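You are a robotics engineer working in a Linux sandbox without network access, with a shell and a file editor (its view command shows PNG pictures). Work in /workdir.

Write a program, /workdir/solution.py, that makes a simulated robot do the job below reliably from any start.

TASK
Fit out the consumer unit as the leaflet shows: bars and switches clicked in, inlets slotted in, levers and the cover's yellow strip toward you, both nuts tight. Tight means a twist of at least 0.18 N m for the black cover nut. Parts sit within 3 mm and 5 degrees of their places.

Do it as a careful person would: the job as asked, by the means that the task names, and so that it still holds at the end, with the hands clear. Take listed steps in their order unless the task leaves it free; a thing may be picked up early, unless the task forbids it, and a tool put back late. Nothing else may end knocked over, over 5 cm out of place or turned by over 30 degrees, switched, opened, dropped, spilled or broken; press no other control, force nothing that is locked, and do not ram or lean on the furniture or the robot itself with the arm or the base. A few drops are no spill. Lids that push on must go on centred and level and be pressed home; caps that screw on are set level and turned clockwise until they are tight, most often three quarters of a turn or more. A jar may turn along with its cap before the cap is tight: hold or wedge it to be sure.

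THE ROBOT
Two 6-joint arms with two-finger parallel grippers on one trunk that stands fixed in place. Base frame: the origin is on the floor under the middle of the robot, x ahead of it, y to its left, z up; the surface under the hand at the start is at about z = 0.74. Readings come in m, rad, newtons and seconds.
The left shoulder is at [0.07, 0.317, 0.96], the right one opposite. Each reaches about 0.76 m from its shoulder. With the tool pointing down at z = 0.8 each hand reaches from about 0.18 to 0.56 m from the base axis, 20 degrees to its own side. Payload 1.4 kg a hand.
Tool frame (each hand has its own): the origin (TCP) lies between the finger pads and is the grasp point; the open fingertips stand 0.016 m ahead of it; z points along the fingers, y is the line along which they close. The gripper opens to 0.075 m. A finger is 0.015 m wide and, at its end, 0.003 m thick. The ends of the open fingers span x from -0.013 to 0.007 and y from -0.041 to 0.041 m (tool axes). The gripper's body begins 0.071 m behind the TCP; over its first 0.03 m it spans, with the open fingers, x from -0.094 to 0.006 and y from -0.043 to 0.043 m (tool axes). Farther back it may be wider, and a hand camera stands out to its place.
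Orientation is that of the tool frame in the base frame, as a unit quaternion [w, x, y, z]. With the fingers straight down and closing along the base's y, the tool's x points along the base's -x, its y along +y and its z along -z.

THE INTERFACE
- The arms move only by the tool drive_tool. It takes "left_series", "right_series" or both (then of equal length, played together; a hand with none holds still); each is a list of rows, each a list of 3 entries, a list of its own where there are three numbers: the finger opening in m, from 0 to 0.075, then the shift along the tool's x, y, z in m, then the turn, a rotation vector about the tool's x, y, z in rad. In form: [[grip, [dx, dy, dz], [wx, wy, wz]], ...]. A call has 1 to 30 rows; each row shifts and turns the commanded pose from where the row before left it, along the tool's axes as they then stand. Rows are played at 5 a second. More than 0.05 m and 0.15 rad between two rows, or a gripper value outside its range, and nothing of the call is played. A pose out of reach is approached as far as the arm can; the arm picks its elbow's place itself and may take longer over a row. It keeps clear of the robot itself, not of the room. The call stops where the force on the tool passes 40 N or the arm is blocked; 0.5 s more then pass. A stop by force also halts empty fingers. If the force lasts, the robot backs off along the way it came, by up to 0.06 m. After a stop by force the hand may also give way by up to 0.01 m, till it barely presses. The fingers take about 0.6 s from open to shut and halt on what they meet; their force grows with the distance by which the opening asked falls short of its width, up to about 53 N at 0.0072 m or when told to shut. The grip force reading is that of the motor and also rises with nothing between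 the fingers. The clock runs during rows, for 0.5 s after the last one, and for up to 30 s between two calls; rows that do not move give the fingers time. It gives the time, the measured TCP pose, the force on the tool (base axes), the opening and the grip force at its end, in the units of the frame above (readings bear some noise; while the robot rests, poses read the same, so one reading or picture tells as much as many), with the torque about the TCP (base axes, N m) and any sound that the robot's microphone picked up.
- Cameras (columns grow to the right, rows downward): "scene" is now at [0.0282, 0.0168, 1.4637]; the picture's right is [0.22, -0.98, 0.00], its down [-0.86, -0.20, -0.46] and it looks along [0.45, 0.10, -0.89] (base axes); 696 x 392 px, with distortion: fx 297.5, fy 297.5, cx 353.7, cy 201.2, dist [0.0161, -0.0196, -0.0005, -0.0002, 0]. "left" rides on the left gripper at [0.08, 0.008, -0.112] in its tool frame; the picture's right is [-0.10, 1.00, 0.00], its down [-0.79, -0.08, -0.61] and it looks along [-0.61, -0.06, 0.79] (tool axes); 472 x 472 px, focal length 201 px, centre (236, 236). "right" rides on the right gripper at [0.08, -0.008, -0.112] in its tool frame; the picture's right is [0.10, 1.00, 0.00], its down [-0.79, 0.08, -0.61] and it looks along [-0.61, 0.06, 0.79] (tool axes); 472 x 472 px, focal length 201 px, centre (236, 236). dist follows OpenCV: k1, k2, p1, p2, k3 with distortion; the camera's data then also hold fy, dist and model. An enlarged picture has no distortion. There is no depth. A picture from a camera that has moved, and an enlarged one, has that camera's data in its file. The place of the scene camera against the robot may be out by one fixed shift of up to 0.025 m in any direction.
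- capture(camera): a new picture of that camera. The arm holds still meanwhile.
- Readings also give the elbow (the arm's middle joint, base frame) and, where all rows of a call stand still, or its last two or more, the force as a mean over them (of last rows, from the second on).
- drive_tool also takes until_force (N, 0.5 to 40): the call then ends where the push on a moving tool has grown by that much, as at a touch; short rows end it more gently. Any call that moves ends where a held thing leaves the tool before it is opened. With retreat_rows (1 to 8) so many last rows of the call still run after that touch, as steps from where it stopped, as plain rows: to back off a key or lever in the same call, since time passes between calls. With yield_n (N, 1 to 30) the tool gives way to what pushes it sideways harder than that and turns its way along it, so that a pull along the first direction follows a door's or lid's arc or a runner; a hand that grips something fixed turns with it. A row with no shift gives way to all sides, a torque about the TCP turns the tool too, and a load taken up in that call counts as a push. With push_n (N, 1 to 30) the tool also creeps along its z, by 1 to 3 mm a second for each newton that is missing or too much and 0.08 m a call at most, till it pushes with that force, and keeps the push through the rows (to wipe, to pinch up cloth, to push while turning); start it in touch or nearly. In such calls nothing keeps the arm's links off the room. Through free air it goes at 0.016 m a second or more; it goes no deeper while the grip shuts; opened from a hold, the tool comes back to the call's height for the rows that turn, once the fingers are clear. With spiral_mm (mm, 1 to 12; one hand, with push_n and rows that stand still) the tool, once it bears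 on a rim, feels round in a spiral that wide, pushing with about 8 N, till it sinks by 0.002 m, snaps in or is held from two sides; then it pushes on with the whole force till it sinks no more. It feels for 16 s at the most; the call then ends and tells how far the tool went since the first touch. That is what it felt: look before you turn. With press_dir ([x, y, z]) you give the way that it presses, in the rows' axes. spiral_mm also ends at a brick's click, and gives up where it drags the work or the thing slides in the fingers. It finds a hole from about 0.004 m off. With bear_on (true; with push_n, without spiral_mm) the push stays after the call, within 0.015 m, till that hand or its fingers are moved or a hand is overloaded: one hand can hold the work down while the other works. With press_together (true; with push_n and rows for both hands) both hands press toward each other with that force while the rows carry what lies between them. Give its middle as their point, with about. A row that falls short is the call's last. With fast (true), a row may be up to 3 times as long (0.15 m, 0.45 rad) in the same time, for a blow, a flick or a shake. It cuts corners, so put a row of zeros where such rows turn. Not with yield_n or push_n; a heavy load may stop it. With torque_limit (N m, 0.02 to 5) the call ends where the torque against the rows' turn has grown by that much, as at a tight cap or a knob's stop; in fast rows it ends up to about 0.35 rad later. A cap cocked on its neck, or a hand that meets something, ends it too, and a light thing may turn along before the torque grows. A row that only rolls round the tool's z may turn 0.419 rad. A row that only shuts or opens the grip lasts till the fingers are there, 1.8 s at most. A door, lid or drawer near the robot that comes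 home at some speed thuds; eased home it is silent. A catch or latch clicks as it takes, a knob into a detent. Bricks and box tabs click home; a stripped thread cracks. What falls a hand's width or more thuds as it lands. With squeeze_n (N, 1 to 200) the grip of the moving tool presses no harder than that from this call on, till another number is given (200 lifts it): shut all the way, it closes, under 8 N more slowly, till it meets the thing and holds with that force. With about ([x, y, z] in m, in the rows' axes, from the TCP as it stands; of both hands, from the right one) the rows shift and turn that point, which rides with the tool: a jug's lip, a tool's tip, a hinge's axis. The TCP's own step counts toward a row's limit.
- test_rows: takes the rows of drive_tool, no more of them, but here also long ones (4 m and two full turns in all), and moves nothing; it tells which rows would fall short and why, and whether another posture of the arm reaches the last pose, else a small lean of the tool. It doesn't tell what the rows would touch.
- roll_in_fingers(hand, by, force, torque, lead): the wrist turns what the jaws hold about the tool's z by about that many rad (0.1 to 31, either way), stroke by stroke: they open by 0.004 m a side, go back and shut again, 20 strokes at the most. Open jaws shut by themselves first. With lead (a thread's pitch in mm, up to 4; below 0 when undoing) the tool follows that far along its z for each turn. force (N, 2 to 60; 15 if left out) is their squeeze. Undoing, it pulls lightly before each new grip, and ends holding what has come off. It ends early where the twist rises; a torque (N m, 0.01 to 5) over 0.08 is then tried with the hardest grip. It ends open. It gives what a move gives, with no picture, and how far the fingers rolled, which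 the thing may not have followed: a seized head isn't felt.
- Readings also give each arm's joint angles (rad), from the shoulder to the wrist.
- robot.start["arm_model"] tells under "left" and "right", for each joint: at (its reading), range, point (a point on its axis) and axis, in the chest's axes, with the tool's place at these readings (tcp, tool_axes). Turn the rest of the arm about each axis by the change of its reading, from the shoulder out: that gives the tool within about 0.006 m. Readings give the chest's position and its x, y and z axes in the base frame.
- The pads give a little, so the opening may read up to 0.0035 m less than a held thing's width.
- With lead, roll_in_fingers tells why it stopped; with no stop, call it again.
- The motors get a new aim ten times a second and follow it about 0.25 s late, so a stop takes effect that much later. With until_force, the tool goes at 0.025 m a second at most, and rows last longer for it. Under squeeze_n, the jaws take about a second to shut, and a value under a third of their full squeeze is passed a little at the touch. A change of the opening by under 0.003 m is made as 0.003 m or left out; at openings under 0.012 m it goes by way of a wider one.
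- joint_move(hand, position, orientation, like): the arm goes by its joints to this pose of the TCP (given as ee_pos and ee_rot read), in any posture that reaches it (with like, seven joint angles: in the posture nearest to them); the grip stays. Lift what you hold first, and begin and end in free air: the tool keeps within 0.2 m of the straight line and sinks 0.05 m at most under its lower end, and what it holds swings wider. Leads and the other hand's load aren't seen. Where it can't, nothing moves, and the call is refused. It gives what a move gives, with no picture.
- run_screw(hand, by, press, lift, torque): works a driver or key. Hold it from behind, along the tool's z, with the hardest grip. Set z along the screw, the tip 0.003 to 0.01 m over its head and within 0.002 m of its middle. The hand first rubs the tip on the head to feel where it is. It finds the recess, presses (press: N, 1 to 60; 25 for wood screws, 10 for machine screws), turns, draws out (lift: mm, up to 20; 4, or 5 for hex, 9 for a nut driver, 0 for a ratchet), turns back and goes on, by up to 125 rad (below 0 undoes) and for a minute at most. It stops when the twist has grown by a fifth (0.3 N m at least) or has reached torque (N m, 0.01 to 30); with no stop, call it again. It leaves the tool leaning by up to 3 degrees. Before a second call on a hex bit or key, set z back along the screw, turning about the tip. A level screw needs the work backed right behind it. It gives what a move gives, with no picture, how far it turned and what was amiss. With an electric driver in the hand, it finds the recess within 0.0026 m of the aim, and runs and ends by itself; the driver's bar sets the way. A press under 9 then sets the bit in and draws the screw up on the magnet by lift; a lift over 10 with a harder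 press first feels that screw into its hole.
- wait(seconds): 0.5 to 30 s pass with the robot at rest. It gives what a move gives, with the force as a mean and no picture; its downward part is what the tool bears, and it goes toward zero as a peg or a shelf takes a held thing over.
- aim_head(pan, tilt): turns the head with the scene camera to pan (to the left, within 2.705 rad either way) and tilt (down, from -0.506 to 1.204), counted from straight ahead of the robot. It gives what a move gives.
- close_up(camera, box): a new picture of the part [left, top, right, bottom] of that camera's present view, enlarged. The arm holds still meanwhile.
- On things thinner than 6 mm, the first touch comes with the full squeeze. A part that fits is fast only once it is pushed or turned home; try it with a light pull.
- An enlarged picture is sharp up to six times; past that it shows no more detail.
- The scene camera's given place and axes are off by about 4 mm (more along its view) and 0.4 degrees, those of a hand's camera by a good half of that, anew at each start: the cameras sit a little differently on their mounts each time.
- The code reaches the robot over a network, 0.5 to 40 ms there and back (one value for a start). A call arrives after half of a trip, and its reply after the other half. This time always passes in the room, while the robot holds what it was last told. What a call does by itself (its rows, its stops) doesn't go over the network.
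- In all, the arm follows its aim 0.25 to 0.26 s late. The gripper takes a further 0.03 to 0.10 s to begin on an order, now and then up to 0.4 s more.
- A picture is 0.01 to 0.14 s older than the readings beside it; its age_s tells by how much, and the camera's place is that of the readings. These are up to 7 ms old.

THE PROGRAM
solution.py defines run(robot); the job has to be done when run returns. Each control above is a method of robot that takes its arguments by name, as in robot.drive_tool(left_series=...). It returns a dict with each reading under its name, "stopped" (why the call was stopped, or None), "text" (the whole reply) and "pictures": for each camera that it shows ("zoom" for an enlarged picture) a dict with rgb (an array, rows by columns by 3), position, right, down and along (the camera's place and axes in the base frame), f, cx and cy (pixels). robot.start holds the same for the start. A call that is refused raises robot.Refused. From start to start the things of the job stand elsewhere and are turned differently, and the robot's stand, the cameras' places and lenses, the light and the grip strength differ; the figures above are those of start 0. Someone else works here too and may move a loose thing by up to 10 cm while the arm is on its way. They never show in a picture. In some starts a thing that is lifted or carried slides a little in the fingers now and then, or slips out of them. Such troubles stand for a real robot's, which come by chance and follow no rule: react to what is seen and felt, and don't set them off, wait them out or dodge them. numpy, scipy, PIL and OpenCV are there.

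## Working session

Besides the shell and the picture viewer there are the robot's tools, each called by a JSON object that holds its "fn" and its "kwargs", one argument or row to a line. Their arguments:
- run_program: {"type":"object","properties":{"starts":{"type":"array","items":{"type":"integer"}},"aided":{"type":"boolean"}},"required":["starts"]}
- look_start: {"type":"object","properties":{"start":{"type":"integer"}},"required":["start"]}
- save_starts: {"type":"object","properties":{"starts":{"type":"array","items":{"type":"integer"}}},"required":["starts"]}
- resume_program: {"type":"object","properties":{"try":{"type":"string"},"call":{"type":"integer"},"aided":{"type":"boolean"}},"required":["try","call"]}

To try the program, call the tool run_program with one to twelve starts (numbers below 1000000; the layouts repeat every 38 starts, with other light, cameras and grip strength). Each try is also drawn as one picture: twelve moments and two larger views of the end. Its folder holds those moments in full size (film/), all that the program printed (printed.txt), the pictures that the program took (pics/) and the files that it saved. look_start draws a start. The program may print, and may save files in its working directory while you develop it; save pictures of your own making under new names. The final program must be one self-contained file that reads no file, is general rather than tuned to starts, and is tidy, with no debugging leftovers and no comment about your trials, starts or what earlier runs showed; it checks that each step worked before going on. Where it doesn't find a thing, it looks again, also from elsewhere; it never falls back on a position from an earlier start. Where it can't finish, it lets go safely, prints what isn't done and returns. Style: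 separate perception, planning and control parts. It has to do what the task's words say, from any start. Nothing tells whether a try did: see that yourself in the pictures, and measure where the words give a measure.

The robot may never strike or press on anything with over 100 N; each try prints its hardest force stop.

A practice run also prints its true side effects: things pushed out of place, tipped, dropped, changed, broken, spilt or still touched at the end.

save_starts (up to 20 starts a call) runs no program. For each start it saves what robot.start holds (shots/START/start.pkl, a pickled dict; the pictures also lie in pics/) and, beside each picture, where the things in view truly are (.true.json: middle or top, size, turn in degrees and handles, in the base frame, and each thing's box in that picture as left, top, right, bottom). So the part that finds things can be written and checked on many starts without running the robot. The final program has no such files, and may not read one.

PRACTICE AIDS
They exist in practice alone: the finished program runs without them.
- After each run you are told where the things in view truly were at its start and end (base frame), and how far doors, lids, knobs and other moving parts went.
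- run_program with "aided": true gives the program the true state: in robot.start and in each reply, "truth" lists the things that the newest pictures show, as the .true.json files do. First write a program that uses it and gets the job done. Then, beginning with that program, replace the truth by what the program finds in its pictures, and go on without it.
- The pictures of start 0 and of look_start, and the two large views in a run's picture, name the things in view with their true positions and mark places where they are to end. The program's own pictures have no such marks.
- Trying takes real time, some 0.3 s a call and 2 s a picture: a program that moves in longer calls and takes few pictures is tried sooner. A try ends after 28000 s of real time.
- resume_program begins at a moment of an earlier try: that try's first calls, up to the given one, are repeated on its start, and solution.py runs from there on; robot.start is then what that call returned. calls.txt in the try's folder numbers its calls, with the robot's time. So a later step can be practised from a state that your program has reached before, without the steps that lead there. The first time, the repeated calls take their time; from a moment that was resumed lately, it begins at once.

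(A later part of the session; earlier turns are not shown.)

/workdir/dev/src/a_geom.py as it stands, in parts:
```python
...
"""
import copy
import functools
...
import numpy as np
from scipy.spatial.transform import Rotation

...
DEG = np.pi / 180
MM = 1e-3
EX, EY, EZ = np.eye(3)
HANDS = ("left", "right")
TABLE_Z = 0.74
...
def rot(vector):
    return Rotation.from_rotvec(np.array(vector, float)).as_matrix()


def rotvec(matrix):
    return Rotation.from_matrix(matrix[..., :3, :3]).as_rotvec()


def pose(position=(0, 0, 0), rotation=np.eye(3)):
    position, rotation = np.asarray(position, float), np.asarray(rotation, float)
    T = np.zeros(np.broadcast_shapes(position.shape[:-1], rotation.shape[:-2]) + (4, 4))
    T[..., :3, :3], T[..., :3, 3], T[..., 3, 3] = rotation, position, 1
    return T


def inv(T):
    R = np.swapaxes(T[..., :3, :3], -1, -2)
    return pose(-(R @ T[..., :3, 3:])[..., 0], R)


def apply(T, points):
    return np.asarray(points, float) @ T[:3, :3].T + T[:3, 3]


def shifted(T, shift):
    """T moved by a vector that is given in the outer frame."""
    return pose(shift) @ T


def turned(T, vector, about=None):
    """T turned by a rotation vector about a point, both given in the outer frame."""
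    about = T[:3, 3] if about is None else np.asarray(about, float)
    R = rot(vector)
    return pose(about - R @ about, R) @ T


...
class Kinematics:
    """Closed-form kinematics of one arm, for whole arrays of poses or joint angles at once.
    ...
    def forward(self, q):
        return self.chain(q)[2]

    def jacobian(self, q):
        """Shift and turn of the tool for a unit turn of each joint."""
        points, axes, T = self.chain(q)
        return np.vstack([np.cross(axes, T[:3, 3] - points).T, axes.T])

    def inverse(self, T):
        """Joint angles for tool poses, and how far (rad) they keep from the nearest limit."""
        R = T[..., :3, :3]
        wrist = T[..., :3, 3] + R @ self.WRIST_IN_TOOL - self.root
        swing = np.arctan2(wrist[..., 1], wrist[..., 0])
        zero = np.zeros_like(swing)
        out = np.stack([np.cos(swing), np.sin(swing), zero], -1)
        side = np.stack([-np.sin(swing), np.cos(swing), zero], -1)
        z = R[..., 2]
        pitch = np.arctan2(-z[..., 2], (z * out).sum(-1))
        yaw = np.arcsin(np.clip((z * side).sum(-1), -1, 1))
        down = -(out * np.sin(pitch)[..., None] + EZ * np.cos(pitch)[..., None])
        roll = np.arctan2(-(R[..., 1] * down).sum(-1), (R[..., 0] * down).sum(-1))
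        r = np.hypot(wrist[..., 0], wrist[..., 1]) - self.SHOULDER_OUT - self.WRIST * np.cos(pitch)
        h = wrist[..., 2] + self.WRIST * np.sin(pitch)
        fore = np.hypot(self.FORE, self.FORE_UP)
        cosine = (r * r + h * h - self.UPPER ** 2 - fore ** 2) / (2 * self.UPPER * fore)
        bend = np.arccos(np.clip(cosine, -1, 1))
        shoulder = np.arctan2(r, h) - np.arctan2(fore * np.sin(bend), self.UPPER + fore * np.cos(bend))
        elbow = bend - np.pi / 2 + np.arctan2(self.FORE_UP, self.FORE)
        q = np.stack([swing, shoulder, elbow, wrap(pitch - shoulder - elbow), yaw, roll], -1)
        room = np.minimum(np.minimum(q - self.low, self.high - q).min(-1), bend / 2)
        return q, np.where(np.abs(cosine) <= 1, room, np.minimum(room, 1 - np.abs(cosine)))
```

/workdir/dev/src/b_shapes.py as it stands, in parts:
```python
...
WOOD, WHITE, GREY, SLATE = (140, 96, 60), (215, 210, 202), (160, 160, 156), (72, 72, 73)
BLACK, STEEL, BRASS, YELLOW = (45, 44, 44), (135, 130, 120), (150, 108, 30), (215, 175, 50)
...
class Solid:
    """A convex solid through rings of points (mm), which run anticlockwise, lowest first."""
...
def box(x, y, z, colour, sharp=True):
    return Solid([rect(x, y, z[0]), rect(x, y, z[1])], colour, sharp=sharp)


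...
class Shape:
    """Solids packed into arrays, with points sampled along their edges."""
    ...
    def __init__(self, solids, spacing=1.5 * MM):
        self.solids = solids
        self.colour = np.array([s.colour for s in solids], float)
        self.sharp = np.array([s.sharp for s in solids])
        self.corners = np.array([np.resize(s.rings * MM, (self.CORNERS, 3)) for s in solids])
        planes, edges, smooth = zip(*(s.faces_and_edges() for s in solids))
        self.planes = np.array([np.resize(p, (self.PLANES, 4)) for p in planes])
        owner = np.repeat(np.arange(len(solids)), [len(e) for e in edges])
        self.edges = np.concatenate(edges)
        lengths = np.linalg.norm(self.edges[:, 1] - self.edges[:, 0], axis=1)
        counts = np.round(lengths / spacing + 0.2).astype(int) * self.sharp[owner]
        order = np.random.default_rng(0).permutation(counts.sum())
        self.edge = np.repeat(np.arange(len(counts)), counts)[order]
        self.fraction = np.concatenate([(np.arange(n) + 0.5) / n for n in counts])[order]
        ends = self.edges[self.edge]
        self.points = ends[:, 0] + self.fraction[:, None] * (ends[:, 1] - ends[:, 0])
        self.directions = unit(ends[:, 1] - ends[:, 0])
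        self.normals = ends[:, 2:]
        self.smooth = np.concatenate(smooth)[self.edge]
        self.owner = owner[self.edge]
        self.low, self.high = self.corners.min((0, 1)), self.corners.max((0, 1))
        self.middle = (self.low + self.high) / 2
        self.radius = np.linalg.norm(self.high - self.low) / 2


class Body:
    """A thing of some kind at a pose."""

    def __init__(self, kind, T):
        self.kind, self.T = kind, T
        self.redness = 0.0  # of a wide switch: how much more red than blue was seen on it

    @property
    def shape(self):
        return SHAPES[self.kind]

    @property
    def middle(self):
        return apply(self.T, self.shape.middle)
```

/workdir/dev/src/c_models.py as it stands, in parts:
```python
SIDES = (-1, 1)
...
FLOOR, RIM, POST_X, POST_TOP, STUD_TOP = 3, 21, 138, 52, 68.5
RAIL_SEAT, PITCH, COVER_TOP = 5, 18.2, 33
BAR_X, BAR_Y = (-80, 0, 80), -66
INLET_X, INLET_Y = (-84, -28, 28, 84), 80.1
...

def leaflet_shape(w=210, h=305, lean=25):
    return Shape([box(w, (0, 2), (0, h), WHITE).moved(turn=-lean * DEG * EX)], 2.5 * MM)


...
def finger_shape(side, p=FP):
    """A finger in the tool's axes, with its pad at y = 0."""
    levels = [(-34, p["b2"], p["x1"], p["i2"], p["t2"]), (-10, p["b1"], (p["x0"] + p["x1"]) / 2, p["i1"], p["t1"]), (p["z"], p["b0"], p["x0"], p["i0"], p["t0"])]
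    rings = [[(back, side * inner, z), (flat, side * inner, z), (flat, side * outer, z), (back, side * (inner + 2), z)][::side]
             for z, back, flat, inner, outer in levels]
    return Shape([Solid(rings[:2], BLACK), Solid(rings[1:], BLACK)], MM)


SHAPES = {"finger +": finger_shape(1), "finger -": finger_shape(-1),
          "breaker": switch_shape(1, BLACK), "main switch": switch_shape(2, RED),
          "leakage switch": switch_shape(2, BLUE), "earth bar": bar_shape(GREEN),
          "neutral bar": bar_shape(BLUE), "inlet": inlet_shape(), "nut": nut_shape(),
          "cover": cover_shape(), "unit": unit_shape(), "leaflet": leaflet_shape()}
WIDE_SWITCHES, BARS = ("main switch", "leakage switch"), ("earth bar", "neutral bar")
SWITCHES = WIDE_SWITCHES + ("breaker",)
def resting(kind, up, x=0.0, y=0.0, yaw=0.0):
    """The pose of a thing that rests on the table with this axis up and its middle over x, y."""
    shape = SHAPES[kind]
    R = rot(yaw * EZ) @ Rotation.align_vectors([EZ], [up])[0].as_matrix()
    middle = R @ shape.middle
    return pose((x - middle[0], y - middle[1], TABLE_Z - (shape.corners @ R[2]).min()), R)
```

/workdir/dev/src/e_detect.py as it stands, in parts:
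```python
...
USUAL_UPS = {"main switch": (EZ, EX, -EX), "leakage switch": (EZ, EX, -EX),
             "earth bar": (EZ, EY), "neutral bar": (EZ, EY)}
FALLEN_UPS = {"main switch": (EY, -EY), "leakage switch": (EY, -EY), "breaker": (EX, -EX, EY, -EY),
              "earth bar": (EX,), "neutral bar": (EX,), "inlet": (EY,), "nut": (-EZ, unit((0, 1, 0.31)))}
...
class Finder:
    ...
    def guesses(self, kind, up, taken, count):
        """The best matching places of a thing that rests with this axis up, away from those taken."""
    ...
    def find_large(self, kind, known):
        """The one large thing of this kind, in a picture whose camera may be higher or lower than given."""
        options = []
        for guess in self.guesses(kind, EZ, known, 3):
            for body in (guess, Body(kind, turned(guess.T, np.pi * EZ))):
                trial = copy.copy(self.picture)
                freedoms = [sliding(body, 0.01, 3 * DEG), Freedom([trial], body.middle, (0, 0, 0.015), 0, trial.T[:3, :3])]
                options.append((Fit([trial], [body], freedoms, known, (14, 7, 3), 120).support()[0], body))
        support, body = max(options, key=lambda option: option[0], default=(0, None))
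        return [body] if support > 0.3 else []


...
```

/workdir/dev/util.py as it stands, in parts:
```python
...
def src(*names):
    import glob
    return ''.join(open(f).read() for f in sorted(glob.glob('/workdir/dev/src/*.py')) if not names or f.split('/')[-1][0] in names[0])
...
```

```bash
cd /workdir/dev; python3 - <<'EOF'
p='src/c_models.py'; s=open(p).read()
a=s.index("def leaflet_shape"); b=s.index("SHAPES = {")
s=s[:a]+'''def finger_shape(side):
    """A finger as its hand's camera sees it, in the tool's axes and with the pad at y = 0."""
    levels = ((-62, -94, 4, 30), (-35, -56, 2.5, 20), (-11, -32.5, 1.3, 8), (15, -6.5, 0, 2.5))
    rings = [[(back, side * inner, z), (5, side * inner, z), (5, side * outer, z), (back, side * (inner + 2), z)][::side]
             for z, back, inner, outer in levels]
    return Shape([Solid(rings[k:k + 2], BLACK, sharp=k == 2) for k in range(3)], MM)


'''+s[b:]
s=s.replace('''"leaflet": leaflet_shape()}''','''
          "leaflet": Shape([box(210, (0, 2), (0, 305), WHITE)], 2.5 * MM),
          "trunk": Shape([box((-100, 155), 410, (800, 895), BLACK), box((-120, 20), 70, (895, 1500), BLACK)], 1)}''')
open(p,'w').write(s)
p='src/b_shapes.py'; s=open(p).read()
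s=s.replace('''        self.radius = np.linalg.norm(self.high - self.low) / 2
''','''        self.radius = np.linalg.norm(self.high - self.low) / 2
        low, high = self.corners.min(1), self.corners.max(1)
        within = ((low[:, None] > low - 0.3 * MM) & (high[:, None] < high + 0.3 * MM)).all(2)
        self.blocks = np.stack([low, high])[:, within.sum(1) == 1]

    def distance(self, points, far):
        """How far points are from the boxes round the solids; only roughly beyond `far`."""
        def from_box(p, low, high):
            beyond = np.maximum(low - p, p - high)
            return np.sqrt((np.maximum(beyond, 0) ** 2).sum(-1)) + np.minimum(beyond.max(-1), 0)

        distance = from_box(points, self.low, self.high)
        close = distance < far
        distance[close] = from_box(points[close, None], *self.blocks).min(-1)
        return distance
''')
s=s.replace("        self.redness = 0.0","        self.fixed = kind in (\"unit\", \"leaflet\", \"trunk\")\n        self.redness = 0.0")
open(p,'w').write(s)
p='src/e_detect.py'; s=open(p).read()
s=s.replace('''"neutral bar": (EZ, EY)}''','''"neutral bar": (EZ, EY), "leaflet": (rot(25 * DEG * EX) @ EZ,)}''')
s=s.replace("self.guesses(kind, EZ, known, 3)","self.guesses(kind, USUAL_UPS.get(kind, (EZ,))[0], known, 3)").replace("turned(guess.T, np.pi * EZ)","turned(guess.T, np.pi * EZ)")
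open(p,'w').write(s)
p='src/a_geom.py'; s=open(p).read()
s=s.replace('''    def inverse(self, T):
        """Joint angles for tool poses, and how far (rad) they keep from the nearest limit."""''','''    def inverse(self, T, offsets=0.0):
        """Joint angles, less offsets, for tool poses, and how far (rad) they keep from the nearest limit."""''')
s=s.replace("yaw, roll], -1)\n","yaw, roll], -1) - offsets\n")
open(p,'w').write(s)
EOF
cat > src/f_track.py <<'EOF'


# ======================================================================================
# Perception: where a hand truly is
# ======================================================================================


class ArmModel:
    """Learns from the hand's camera how the true tool pose differs from the motors' readings.

    A Kalman filter holds six values each for: the place of the arm's foot, the joints' offsets,
    their sag, their play, the play taken up by weight, the tool's seat, and a rest that is
    only valid near the present posture.
    """
    FOOT, OFFSET, SAG, PLAY, DROOP, SEAT, REST = (slice(k, k + 6) for k in range(0, 42, 6))
    SPREAD = 1e-3 * np.array([15, 15, 3, 3, 3, 10, 15, 15, 15, 40, 40, 40, 0, 3, 3, 8, 8, 8, 1, 1, 1, 1.5, 1.5, 1.5,
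                              0, 0, 0, 3, 3, 3, 3, 3, 3, 20, 20, 20, 0.8, 0.8, 0.8, 3, 3, 3])
    HALF_PLAY = 0.003

    def __init__(self, kinematics):
        self.kinematics = kinematics
        self.values, self.covariance = np.zeros(42), np.diag(self.SPREAD ** 2)
        self.values[self.PLAY] = -self.HALF_PLAY * np.array([1, 0, 0, 0.4, 0.4, 0.4])

    def _motion(self, *parts):
        twist = sum(self.values[part] for part in parts)
        return pose(twist[:3], rot(twist[3:]))

    def _joint_errors(self, q, play):
        """The matrix that turns the filter's values into errors of the joint angles."""
        points, axes, T = self.kinematics.chain(q)
        weights = ((15, points[1:3].mean(0), 1), (15, (points[2] + 2 * points[3]) / 3, 2),
                   (4, points[4] + 0.04 * axes[4], 3), (8, apply(T, (-0.04, 0, -0.09)), 5))
        load = sum((np.cross(place - points, -weight * EZ) * axes).sum(1) * (np.arange(6) <= link)
                   for weight, place, link in weights)
        factors = (0, 1, load, play, np.tanh(load / 0.08), 0, 0)
        return np.hstack([np.eye(6) * factor for factor in factors])

    def tool(self, q, play=0.0):
        true = q + self._joint_errors(q, play) @ self.values
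        return self._motion(self.FOOT) @ self.kinematics.forward(true) @ self._motion(self.SEAT, self.REST)

    def rough_chain(self, q):
        """Joints' points and axes and the tool's pose for many readings, without sag and play."""
        points, axes, T = self.kinematics.chain(q + self.values[self.OFFSET])
        foot = self._motion(self.FOOT)
        return apply(foot, points), axes, foot @ T @ self._motion(self.SEAT, self.REST)

    def rough_joints(self, T):
        """Readings for many tool poses, without sag and play, and their room to the limits."""
        plain = inv(self._motion(self.FOOT)) @ T @ inv(self._motion(self.SEAT, self.REST))
        return self.kinematics.inverse(plain, self.values[self.OFFSET])

    def joints(self, T, play=0.0):
        q, _ = self.rough_joints(T)
        return q + self.values[self.OFFSET] - self._joint_errors(q, play) @ self.values

    def moved(self, change):
        """Forgets the local rest as the joints move away."""
        keep = np.ones(42)
        keep[self.REST] = np.exp(-0.15 - np.linalg.norm(change) / 0.7)
        self.values *= keep
        self.covariance = self.covariance * np.outer(keep, keep) + np.diag((1 - keep ** 2) * self.SPREAD ** 2)

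    def _effect(self, q, play):
        T = self.kinematics.forward(q)
        H = self.kinematics.jacobian(q + self.values[self.OFFSET]) @ self._joint_errors(q, play)
        H[:, self.SEAT] = H[:, self.REST] = np.kron(np.eye(2), self.tool(q, play)[:3, :3])
        H[:, self.FOOT] = np.eye(6)
        H[:3, 3:6] = np.cross(np.eye(3), T[:3, 3]).T
        return H

    def doubt(self, q, play):
        """A root of the covariance of the tool's shift and turn."""
        H = self._effect(q, play)
        return np.linalg.cholesky(H @ self.covariance @ H.T)

    def learn(self, q, play, T, left):
        """Takes in that the tool was seen at T; `left` is the covariance left, in units of the doubt."""
        root = self.doubt(q, play)
        gain = np.linalg.solve(root, self._effect(q, play) @ self.covariance).T
        for _ in range(3):
            now = self.tool(q, play)
            self.values += gain @ np.linalg.solve(root, np.r_[T[:3, 3] - now[:3, 3], rotvec(T @ inv(now))])
        self.covariance += gain @ (left - np.eye(6)) @ gain.T
EOF
cat > src/h_plan.py <<'EOF'


# ======================================================================================
# Planning: grasps, set-downs and ways
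# ======================================================================================

PAD = np.array([-1, 0, 8]) * MM  # the point of the tool that is put on a pinch
OPEN, FINGER_GAP = 0.075, 6 * MM
TILTS = np.arange(0, 360, 5) * DEG


def mirrored(*points):
    return sorted({(sx * x, sy * y, z) for x, y, z in points for sx in SIDES for sy in SIDES})


def pinches(kind):
    """Where a thing can be held: closing axis, width, points (mm), cost to carry and to mount it so."""
    never = np.inf
    if kind in SWITCHES:
        width, aside = (17.7, 2) if kind == "breaker" else (35.7, 7)
        return [(EY, 44.2, [(0, 0, 56)], 0, 0), (EY, 44.2, [(0, 0, 58.5)], 0.05, 0.05),
                (EY, 44.2, mirrored((aside, 0, 58)), 0.1, never), (EX, width, [(0, 0, 48)], 0.1, never),
                (EX, width, mirrored((0, 26, 32)), 0.4, never), (EZ, 44, mirrored((aside, 34, 22)), 0.5, never)]
    if kind in BARS:
        return [(EY, 13, [(0, 0, 12)], 0, 0), (EY, 13, [(0, 0, 14.5)], 0.1, 0.1),
                (EX, 60, mirrored((0, 3.5, 11)), 0.05, never), (EX, 60, mirrored((0, 4.5, 14)), 0.15, never),
                (EX, 60, mirrored((0, 6, 14)), 0.3, never), (EX, 60, [(0, 0, 16.5)], 0.3, 0.8),
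                (EZ, 26, mirrored((0, 3.5, 13)), 0.2, never), (EZ, 26, mirrored((14, 6, 13)), 0.4, never)]
    if kind == "inlet":
        return [(EY, 14.8, [(0, 0, 22)], 0, 0), (EY, 14.8, [(0, 0, 29)], 0.1, 0.1),
                (EX, 44, [(0, 0, 24)], 0.2, never), (EX, 44, [(0, 0, 35), (0, 0, 37.5)], 0.4, 0.8),
                (EX, 44, mirrored((0, 2.5, 24), (0, 5, 26)), 0.3, never), (EZ, 36, mirrored((0, 2.5, 18)), 0.2, never)]
    if kind == "nut":
        return [(EX, 24, [(0, 0, 21)], 0, 0), (EX, 24, mirrored((0, 0, 15), (0, 2, 20)), 0.3, never)]
    return [(EY, 52.8, [(0, 0, 43)], 0, 0), (EY, 52.8, [(0, 0, 45.5)], 0.2, 0.2),
            (EY, 52.8, mirrored((40, 0, 43)), 0.5, 0.5), (EY, 52.8, mirrored((80, 0, 43)), 1.2, never)]


class Grasps:
    """All grasps of one kind of thing, as arrays over (pinch and side, tilt)."""

    def __init__(self, kind):
        poses, rest = [], []
        for axis, width, points, carry, mount in pinches(kind):
            for point, side in itertools.product(points, SIDES):
                across = np.roll(axis, 1)
                R = rot(TILTS[:, None] * axis) @ np.column_stack([np.cross(side * axis, across), side * axis, across])
                poses.append(pose(np.array(point) * MM - R @ PAD, R))
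                rest.append((width * MM, carry, mount))
        self.T = np.array(poses)
        self.width, carry, self.mount_cost = np.repeat(np.array(rest).T[..., None], len(TILTS), 2)
        centres = gripper_points(self.T, self.width + 2 * FINGER_GAP)
        slack = (SHAPES[kind].distance(centres, 0.04) - GRIPPER[:, 3]).min(-1)
        self.cost = np.where(slack > 1.4 * MM, carry, np.inf)


grasps_of = functools.cache(Grasps)


def gripper_spheres():
    """Spheres that fill the shut gripper: centre, radius, and the side to which each opens."""
    rows = [(-44, 0, z, 30, 0) for z in (-100, -130, -160)] + [(-83, 0, -98, 15, 0), (88, 0, -123, 17, 0)]
    rows += [(x, 0, -122, 9, 0) for x in (0, 20, 40, 60)]
    rows += [(x, y, -76, 12, 0) for x in (-82, -57, -31, -6) for y in (-33, -11, 11, 33)]
    for side in SIDES:
        rows += [(x, side * y, z, 2, side) for x, z in ((-92, -54), (4, -54), (-44, -65)) for y in (6, 18, 30)]
        for z in (14.6, 10, 5, -1, -8, -16, -25, -35, -48):
            back = np.interp(-z, (-16, 34, 48), (-5, -54, -78))
            radius = np.interp(-z, (-16, 10, 52), (1.3, 4, 13))
            count = int(np.ceil((6.5 - back) / (radius + 6))) + 1
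            rows += [(x, side * radius, z, radius, side) for x in np.linspace(back + 1.4 * radius, 6.5 - radius, count)]
    return np.array(rows) * (MM, MM, MM, MM, 1)


GRIPPER = gripper_spheres()


def gripper_points(T, opening):
    local = GRIPPER[:, :3] + (np.asarray(opening)[..., None] / 2 * GRIPPER[:, 4])[..., None] * EY
    return local @ np.swapaxes(T[..., :3, :3], -1, -2) + T[..., None, :3, 3]


def arm_spheres(model, q, opening):
    """Centres and radii, margins included, of spheres round gripper, wrist and forearm."""
    joints, axes, T = model.rough_chain(q)
    wrist = [joints[:, 4] + s * axes[:, 4] for s in (0, 0.035, 0.07)]
    forearm = [joints[:, 3] + s * (joints[:, 2] - joints[:, 3]) for s in (0, 0.2, 0.4)]
    centres = np.concatenate([gripper_points(T, opening), np.stack(wrist + forearm, 1)], 1)
    return centres, np.r_[GRIPPER[:, 3] + 0.03 * np.linalg.norm(GRIPPER[:, :3] - 2 * PAD, axis=1), [0.048] * 6]


def slack(centres, radii, bodies, far=0.03):
    """For each set of spheres, its distance from each body, up to `far`."""
    result = np.full((len(centres), len(bodies)), far)
    points, radii = centres.reshape(-1, 3), np.broadcast_to(radii, centres.shape[:2]).ravel()
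    (x, y, z), reach = np.ascontiguousarray(points.T), radii + far
    for k, body in enumerate(bodies):
        middle, half = body.middle, np.abs(body.T[:3, :3]) @ (body.shape.high - body.shape.middle)
        close = np.flatnonzero(np.abs(y - middle[1]) < half[1] + reach)
        close = close[(np.abs(x[close] - middle[0]) < half[0] + reach[close]) & (z[close] < middle[2] + half[2] + reach[close])]
        if len(close):
            distance = body.shape.distance(apply(inv(body.T), points[close]), reach[close]) - radii[close]
            np.minimum.at(result[:, k], close // centres.shape[1], distance)
    return result


def same_poses(kind, T):
    """The poses in which a thing looks and fits as in this one."""
    count = 24 if kind == "nut" else 2 if kind in BARS + ("inlet",) else 1
    return list(T @ pose(rotation=rot(np.arange(count)[:, None] * 2 * np.pi / count * EZ)))


Move = collections.namedtuple("Move", "cost hand width pick place target final blockers")


class Planner:
    """Finds the cheapest chain of grasps and set-downs that brings a thing to its place."""
    LIFT = 0.06
    LEAST_ROOM = 0.05
    BLOCKER_COST = 2.5

    def __init__(self, world, models):
        self.world, self.models = world, models

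    def free_spots(self, body, away_from=(), count=6):
        """Roomy places on the table, well apart and within easy reach."""
        x, y = np.mgrid[0.22:0.62:0.015, -0.66:0.67:0.015].reshape(2, -1)
        spots = np.column_stack([x, y, np.full_like(x, TABLE_Z)])
        need = 0.1 if body.kind == "cover" else body.shape.radius
        room = slack(spots[:, None], 0.0, self.world.others(body), need + 0.08).min(1) - need
        room = np.minimum(room, 3 * (self.world.inside_table(spots) - need - 0.01))
        reach = np.array([np.linalg.norm(spots[:, :2] - m.kinematics.root[:2], axis=1) for m in self.models.values()])
        usable = (room > 8 * MM) & (reach.min(0) < 0.52)
        for other in away_from:
            usable &= np.linalg.norm(spots - other.middle, axis=1) > 0.15
        strain = np.maximum(np.abs(reach - 0.38) - 0.06, 0)
        chosen = []
        for cost in itertools.islice(itertools.cycle((strain[0], strain[1], strain.sum(0))), count):
            worth = np.where(usable, room - cost - 0.05 * np.linalg.norm(spots - body.middle, axis=1), -np.inf)
            if worth.max() > -np.inf:
                chosen.append(spots[worth.argmax()])
                usable &= np.linalg.norm(spots - chosen[-1], axis=1) > 0.07
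        return chosen

    def _stations(self, body, away_from=()):
        """Poses in which the thing could be set down on the way: as it rests now, or upright."""
        up = np.round(body.T[2, :3])
        ups = [EZ] if up[2] > 0 else [EZ, up] if up[2] == 0 and body.kind != "nut" else [EZ, FALLEN_UPS["nut"][1]]
        return [resting(body.kind, up, x, y, yaw) for x, y, _ in self.free_spots(body, away_from)
                for up in ups for yaw in np.arange(0, 360, 20) * DEG]

    def _reach_costs(self, grasps, poses):
        """Costs over (pose, hand, pinch, tilt) as far as the arms' reach and the table decide them."""
        costs = np.full((len(poses), len(HANDS)) + grasps.cost.shape, np.inf, np.float32)
        heights = poses[:, 2].round(4)
        for height in np.unique(heights, axis=0):
            rows = np.flatnonzero((heights == height).all(1))
            T = poses[rows[0]] @ grasps.T
            level = (np.abs(T[..., 2, 1]) < 0.15) & (T[..., 2, 2] < -0.2) & np.isfinite(grasps.cost)
            low = gripper_points(T[level], grasps.width[level])[..., 2] - GRIPPER[:, 3] + 0.04 * (GRIPPER[:, 2] - 0.016)
            pinch, tilt = np.argwhere(level)[low.min(1) > TABLE_Z + MM].T
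            tools = poses[rows, None] @ grasps.T[pinch, tilt]
            for h, hand in enumerate(HANDS):
                (q, room), (_, above) = (self.models[hand].rough_joints(shifted(tools, z * EZ)) for z in (0, self.LIFT))
                room = np.minimum(np.minimum(room, above), 1.25 - np.abs(q[..., 4]))
                cost = grasps.cost[pinch, tilt] / 2 + 0.3 * (1 + tools[..., 2, 2]) + 0.5 * np.exp(-np.abs(room) / 0.12)
                costs[rows[:, None], h, pinch, tilt] = np.where(room > self.LEAST_ROOM, cost, np.inf)
        return costs

    def _slack(self, hand, tools, widths, bodies):
        q, _ = self.models[hand].rough_joints(tools)
        return slack(*arm_spheres(self.models[hand], q, widths + 2 * FINGER_GAP), bodies, 0.012)

    def _add_clutter(self, costs, grasps, T, bodies, prices):
        """Adds to one pose's costs what it takes to pass close by bodies or to move them away."""
        for h, hand in enumerate(HANDS):
            open_ = np.isfinite(costs[h])
            if open_.any():
                gaps = self._slack(hand, T @ grasps.T[open_], grasps.width[open_], bodies)
                costs[h][open_] += np.where(gaps < MM, prices, 0).sum(1) + 0.4 * np.exp(-np.abs(gaps).min(1) / (3 * MM))

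    def first_move(self, body, place=None, keep=(), shunned=()):
        """The first move toward a place in the unit, or, without one, out of the way of those to keep."""
        grasps, others = grasps_of(body.kind), self.world.others(body)
        starts = same_poses(body.kind, body.T) if body.kind == "nut" else [body.T]
        goals = [] if place is None else same_poses(body.kind, place)
        stations = self._stations(body, keep)
        poses = np.array(starts + stations + goals)
        role = np.repeat(["start", "station", "goal"], [len(starts), len(stations), len(goals)])
        costs = self._reach_costs(grasps, poses)
        upright = -grasps.T[..., 2, 2]
        costs[role == "goal"] += grasps.mount_cost + (60 if body.kind == "nut" else 6) * (1 - upright)
        for tool in shunned:
            likeness = np.einsum("ij,...ij", tool[:3, :3], (poses[role == "start", None, None] @ grasps.T)[..., :3, :3])
            costs[role == "start"] += 0.6 * (likeness > 2.85)[:, None]
        checked = np.zeros(len(poses), bool)
        while True:
            cost, chain, (h, pinch, tilt) = self._cheapest(costs, role, "goal" if goals else "station")
            if not np.isfinite(cost):
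                return None
            if checked[chain].all():
                break
            for node in set(chain) - set(np.flatnonzero(checked)):
                movable = [not (b.fixed or b in keep or b.kind == "cover" or role[node] == "station") for b in others]
                self._add_clutter(costs[node], grasps, poses[node], others, np.where(movable, self.BLOCKER_COST, np.inf))
                if role[node] == "station" and not self.world.has_room(body, poses[node]):
                    costs[node] = np.inf
                checked[node] = True
        pick, width = poses[chain[0]] @ grasps.T[pinch, tilt], grasps.width[pinch, tilt]
        final = role[chain[1]] == "goal"
        lean = 0 if final else min(self.LEANS, key=lambda k: costs[chain[1], h, pinch].take(tilt + k, mode="wrap") + self.LEANS[k])
        tool = poses[chain[1]] @ grasps.T[pinch].take(tilt + lean, 0, mode="wrap")
        gaps = self._slack(HANDS[h], np.array([pick, tool]), np.full(2, width), others).min(0)
        return Move(cost, HANDS[h], width, pick, tool, poses[chain[1]], final, [b for b, g in zip(others, gaps) if g < MM])

    # A thing may be let go leaning by so many steps of tilt, at this cost; it then settles by itself.
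    LEANS = {0: 0, 1: 0.15, -1: 0.15, 2: 0.5, -2: 0.5}

    def _cheapest(self, costs, role, aim):
        """The cost of the best chain, the poses along it, and its first grasp."""
        arrive = costs.copy()
        for lean, price in self.LEANS.items():
            np.minimum(arrive, np.roll(costs, -lean, -1) + price, arrive, where=(role == "station")[:, None, None, None])
        leave, arrive = costs.reshape(len(costs), -1), arrive.reshape(len(costs), -1)
        ends = np.where(role == aim, 0, np.inf).astype(np.float32)
        to_go = ends
        for _ in range(4):
            holding = arrive + np.where(role == "start", np.inf, to_go)[:, None]
            options = 1 + leave + holding.min(0)
            to_go = np.minimum(ends, options.min(1))
        chain = [np.where(role == "start", to_go, np.inf).argmin()]
        while role[chain[-1]] != aim and np.isfinite(to_go[chain[-1]]):
            chain.append(holding[:, options[chain[-1]].argmin()].argmin())
        self.chain = [(role[n], np.unravel_index(options[n].argmin(), costs.shape[1:])) for n in chain[:-1]]
        return to_go[chain[0]], chain, np.unravel_index(options[chain[0]].argmin(), costs.shape[1:])
EOF
cat > src/g_world.py <<'EOF'


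class World:
    """What is known of the table and of the things on it."""

    def __init__(self, outline, bodies):
        self.bodies = bodies
        self.trunk = Body("trunk", np.eye(4))
        hull = ConvexHull(outline)
        self.table_edges = hull.equations

    @property
    def unit(self):
        return next(body for body in self.bodies if body.kind == "unit")

    def loose(self, kind=None):
        return [body for body in self.bodies if not body.fixed and kind in (None, body.kind)]

    def others(self, body):
        return [other for other in self.bodies + [self.trunk] if other is not body]

    def inside_table(self, points):
        """How far points lie inside the table's edge."""
        return -(points[:, :2] @ self.table_edges[:, :2].T + self.table_edges[:, 2]).max(1)

    def has_room(self, body, T):
        """Whether a thing could rest at T, on the table and clear of all others."""
        points = apply(T, body.shape.points[:300])
        overhang = 0.03 if body.kind == "cover" else -0.01
        return self.inside_table(points).min() > -overhang and all(
            other.shape.distance(apply(inv(other.T), points), 0.01).min() > 8 * MM for other in self.others(body))
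EOF
cat > p1.py <<'EOF'
from util import *
import time, collections
from scipy.spatial import ConvexHull
exec(src('abcdefgh'))
d=pickle.load(open('/workdir/shots/0/start.pkl','rb'))
M={h:ArmModel(Kinematics(h,d['arm_model'][h],np.array(d['chest position']))) for h in HANDS}
def steps():
    S=[(k,(x,BAR_Y,FLOOR)) for k,x in zip(('earth bar','neutral bar','neutral bar'),BAR_X)]+[('inlet',(x,INLET_Y,FLOOR)) for x in INLET_X]
    n=0
    for k in ['main switch']+(['leakage switch']+['breaker']*3)*2:
        w=1 if k=='breaker' else 2; S.append((k,((n+w/2-6)*PITCH,0,RAIL_SEAT))); n+=w
    return S+[('cover',(0,0,21.5))]+[('nut',(s*POST_X,0,62)) for s in SIDES]
for s in map(int,sys.argv[1:]):
    tab,B,off=pickle.load(open(f'../data/map_{s}.pkl','rb'))
    W=World(tab,[Body(k,T) for k,T in B]); P=Planner(W,M); t0=time.time(); out=[]
    for k,p in steps():
        place=W.unit.T@pose(np.array(p)*MM); opts=[]
        for b in W.loose(k):
            m=P.first_move(b,place)
            if m: opts.append((m.cost,b,m,P.chain))
        if not opts:
            out.append(f'**{k[:4]}:NONE{[b.middle[:2].round(2).tolist() for b in W.loose(k)]}')
            if W.loose(k): b=W.loose(k)[0]; b.T=place; b.fixed=True
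            continue
        c,b,m,ch=min(opts,key=lambda o:o[0]); G=grasps_of(k); g=ch[-1][1]
        out.append(f"{k[:2]}{c:.1f}"+''.join('LR'[x[1][0]] for x in ch)+'/%d'%round(np.arccos(min(1,-G.T[g[1],g[2]][2,2]))/DEG)+('x' if abs(G.T[g[1],g[2]][0,1])>.9 and k!='nut' else '')+'!'*len(m.blockers))
        b.T=place; b.fixed=True
    print(s,'%.0fs'%(time.time()-t0),' '.join(out))
EOF
sed -i 's/^import copy/import collections\nimport copy/; s/^from scipy.spatial.transform/from scipy.spatial import ConvexHull\nfrom scipy.spatial.transform/' src/a_geom.py
export OMP_NUM_THREADS=1 OPENBLAS_NUM_THREADS=1; (python3 t3.py 0 1 2 3 4 5 6 7 |grep -v "bad \[\] miss \[\]"; python3 p1.py 0 1 2 3 4 5 6 7) > /tmp/o1 2>&1 & (python3 t3.py 8 9 10 11 12 13 14|grep -v "bad \[\] miss \[\]"; python3 p1.py 8 9 10 11 12 13 14) >/tmp/o2 2>&1; wait; cat /tmp/o1 /tmp/o2
```

```text
0 6.9s off [-15.   0.] med 0.7 bad [('main switch', 1740)] miss ['main switch'] minq [0.81 0.63] leaf 0.76 unit [0.424 0.136] -78
2 7.5s off [19. -5.] med 0.6 bad [('inlet', 72)] miss ['inlet'] minq [0.78 0.74] leaf 0.90 unit [ 0.516 -0.034] -98
6 7.9s off [ 16. -10.] med 1.1 bad [('inlet', 217)] miss ['inlet'] minq [0.7  0.69] leaf 0.69 unit [ 0.436 -0.092] -87
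0 12s ea2.6LL/0 ne3.3LL/0 ne3.8LLL/0 in1.0L/0 in1.2L/0 in1.3L/5 in1.5L/20 **main:NONE[] le2.3LL/0 br1.1L/0 br1.1L/0 br1.1L/0 **leak:NONE[[0.65, 0.48]] br1.2L/5 br1.2L/0 br2.2LL/5 co2.7R/35 nu1.0L/0 nu1.2L/0
1 18s ea4.4LLL/0 ne3.1LL/15 ne3.8LLR/5 in1.8R/20 in1.3R/5 in1.2R/5 in1.1R/5 ma3.4LRR/10 le2.4LR/5 br1.5R/20 br2.1L/30 br2.1LR/0 le3.4LRR/0 br2.1LR/0 br2.1LR/0 br2.3LR/0 co1.3R/5 nu2.2LL/0 nu2.2LR/0
2 10s ea3.7LLL/0 ne3.3LR/0 ne3.8LLR/0 in3.6L/35x in3.2R/45 in1.7R/20 **inle:NONE[] ma6.6LLL/10! le2.6LL/15 br1.5L/15 br1.7L/20 br1.8L/20 **leak:NONE[[0.82, 0.26]] br2.3LR/10 br2.3LR/5 br2.6LR/5 co1.9R/20 nu2.5LL/0 nu2.5LR/0
3 11s ea3.9LLL/0 ne2.7LR/0 ne2.6RR/0 in3.4L/30x in4.1R/40x in3.7R/35x in4.8RR/30x ma2.8LL/15 le3.0LL/25 br2.1L/30 br2.3L/35 br2.5L/35 le2.8LR/10 br2.4LR/10 br2.3LR/10 br2.5LR/5 co2.8R/35 nu1.2L/0 nu2.3LR/0
4 12s ea6.8LLL/0! ne3.9RRL/5 ne3.9LLR/0 in3.3L/30x in3.7L/35x in4.1R/40x in4.2R/40x ma3.5LLL/5 le2.6LL/10 br1.8L/20 br2.0L/25 br2.2L/30 le4.7LLR/20 br2.6LR/15 br2.5LR/15 br2.6LR/15 co3.8RR/30 nu1.1L/0 nu2.9LR/5
5 20s ea2.7LL/5 ne4.2RRR/0 ne4.2RRR/0 in2.1R/30 in2.4R/35 in2.3LR/10 in2.6RR/5 ma4.3LLR/15 le4.1LLR/10 br1.2R/10 br1.6R/20 br2.2LR/5 **leak:NONE[[0.74, 0.18]] br2.2LR/0 br2.2LR/0 br2.4LR/5 co1.1R/5 nu1.3L/0 nu1.1R/0
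6 14s ea6.7LLL/0! ne2.9LL/10 ne4.2LLR/10 in1.4R/5 in1.3R/0 in1.2R/5 **inle:NONE[] ma2.3LL/5 le2.5LL/10 br1.2R/10 br1.6L/20 br1.8L/25 le3.3LR/15 br2.1LR/0 br2.1LR/0 br2.1LR/0 co1.1R/0 nu1.1L/0 nu1.0R/0
7 8s ea1.2L/0 ne2.9RR/0 ne3.8LLR/0 in2.4L/30 in2.8L/40 in4.0R/40x in3.7R/35x ma2.5LL/10 le2.6RL/15 br1.7L/20 br1.8L/25 br2.1L/30 le5.4LRL/35 br2.7L/40 **brea:NONE[[0.39, 0.4], [0.3, 0.35]] **brea:NONE[[0.3, 0.35]] **cove:NONE[[0.61, -0.33]] nu1.1L/0 nu3.2LR/10
8 6.6s off [-11.  11.] med 0.8 bad [('inlet', 81)] miss ['inlet'] minq [0.78 0.7 ] leaf 0.75 unit [ 0.464 -0.155] -104
11 8.2s off [10. 21.] med 2.0 bad [('inlet', 81), ('inlet', 366), ('cover', 4)] miss ['inlet', 'inlet'] minq [0.78 0.64] leaf 0.82 unit [ 0.485 -0.106] -102
12 7.8s off [ -2. -18.] med 1.6 bad [('cover', 5)] miss [] minq [0.81 0.72] leaf 0.84 unit [ 0.489 -0.053] -101
8 18s ea2.6LR/0 ne2.8LR/0 ne3.9LLR/0 in1.6R/20 in1.2R/10 in1.4R/15 **inle:NONE[] **main:NONE[[0.72, 0.2]] le4.1LLR/5 br1.2R/5 br2.2LR/0 br2.2LR/0 le6.6LLR/5! br2.1LR/0 br2.1LR/0 br2.4LR/0 co2.0R/15 nu2.6LR/5 nu2.1LR/0
9 13s ea3.4LL/0 ne3.1RR/0 ne3.7LLR/0 in1.4L/5 in2.0L/30 in2.7L/40 in3.2R/25x ma2.4LL/5 le2.4LL/5 br1.3L/10 br1.4L/15 br1.5L/15 le4.2LLR/5 br2.0L/30 br2.2LR/5 br2.4LR/5 co2.4RR/10 nu1.0L/0 nu2.2LR/0
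10 15s ea3.7LLL/0 ne3.7RRR/0 ne3.7LLR/0 in3.1R/45 in1.8R/20 in1.3R/5 in1.2R/0 ma2.5LL/5 le2.7LL/5 br1.6L/10 br1.9L/20 br2.2LR/5 le4.2LLR/5 br2.2LR/5 br2.3LR/0 br2.3LR/0 co1.2R/5 nu1.2L/0 nu2.1LR/0
11 13s ea3.8LLL/0 ne3.2LL/15 ne3.4LR/0 in2.3R/35 in1.7R/25 **inle:NONE[] **inle:NONE[] ma5.3LL/15! le4.1LLR/10 br1.2R/5 br2.0R/30 br2.2LR/5 le4.0LRR/5 br2.2LR/0 br2.2LR/0 br2.3LR/0 co1.1R/5 nu2.1L/10 nu2.1LR/0
12 12s ea3.5LL/0 ne2.9LL/5 ne3.8LLR/0 in3.1R/45 in2.2R/30 in1.6R/20 in1.9R/20 ma4.1LLL/5 le2.7LL/10 br1.3L/10 br1.8L/10 br1.5L/15 **leak:NONE[[0.71, 0.13]] br2.2LR/5 br2.2LR/5 br2.3LR/0 co1.4R/5 nu1.3L/0 nu1.2R/0
13 20s ea3.7RRR/0 ne2.7LL/0 ne4.2RRR/0 in1.4R/15 in1.1R/5 in1.3R/10 in1.6R/15 ma2.3LL/5 le3.3LRL/5 br1.2L/10 br1.3L/10 br1.4L/15 le3.4LRR/0 br1.8L/25 br2.1LR/0 br2.3LR/0 co1.1R/0 nu1.0L/0 nu2.0LR/0
14 17s ea2.8LL/0 ne2.9LL/0 ne3.7LLR/0 in1.3L/10 in1.4R/15 in1.1R/5 in2.1LR/0 ma2.5LL/5 le1.2L/10 br1.3L/10 br1.4L/15 br1.5L/15 le6.5LRR/5! br2.1LR/0 br2.3LR/0 br2.3LR/0 co1.1R/0 nu1.1L/0 nu2.1LR/0
```

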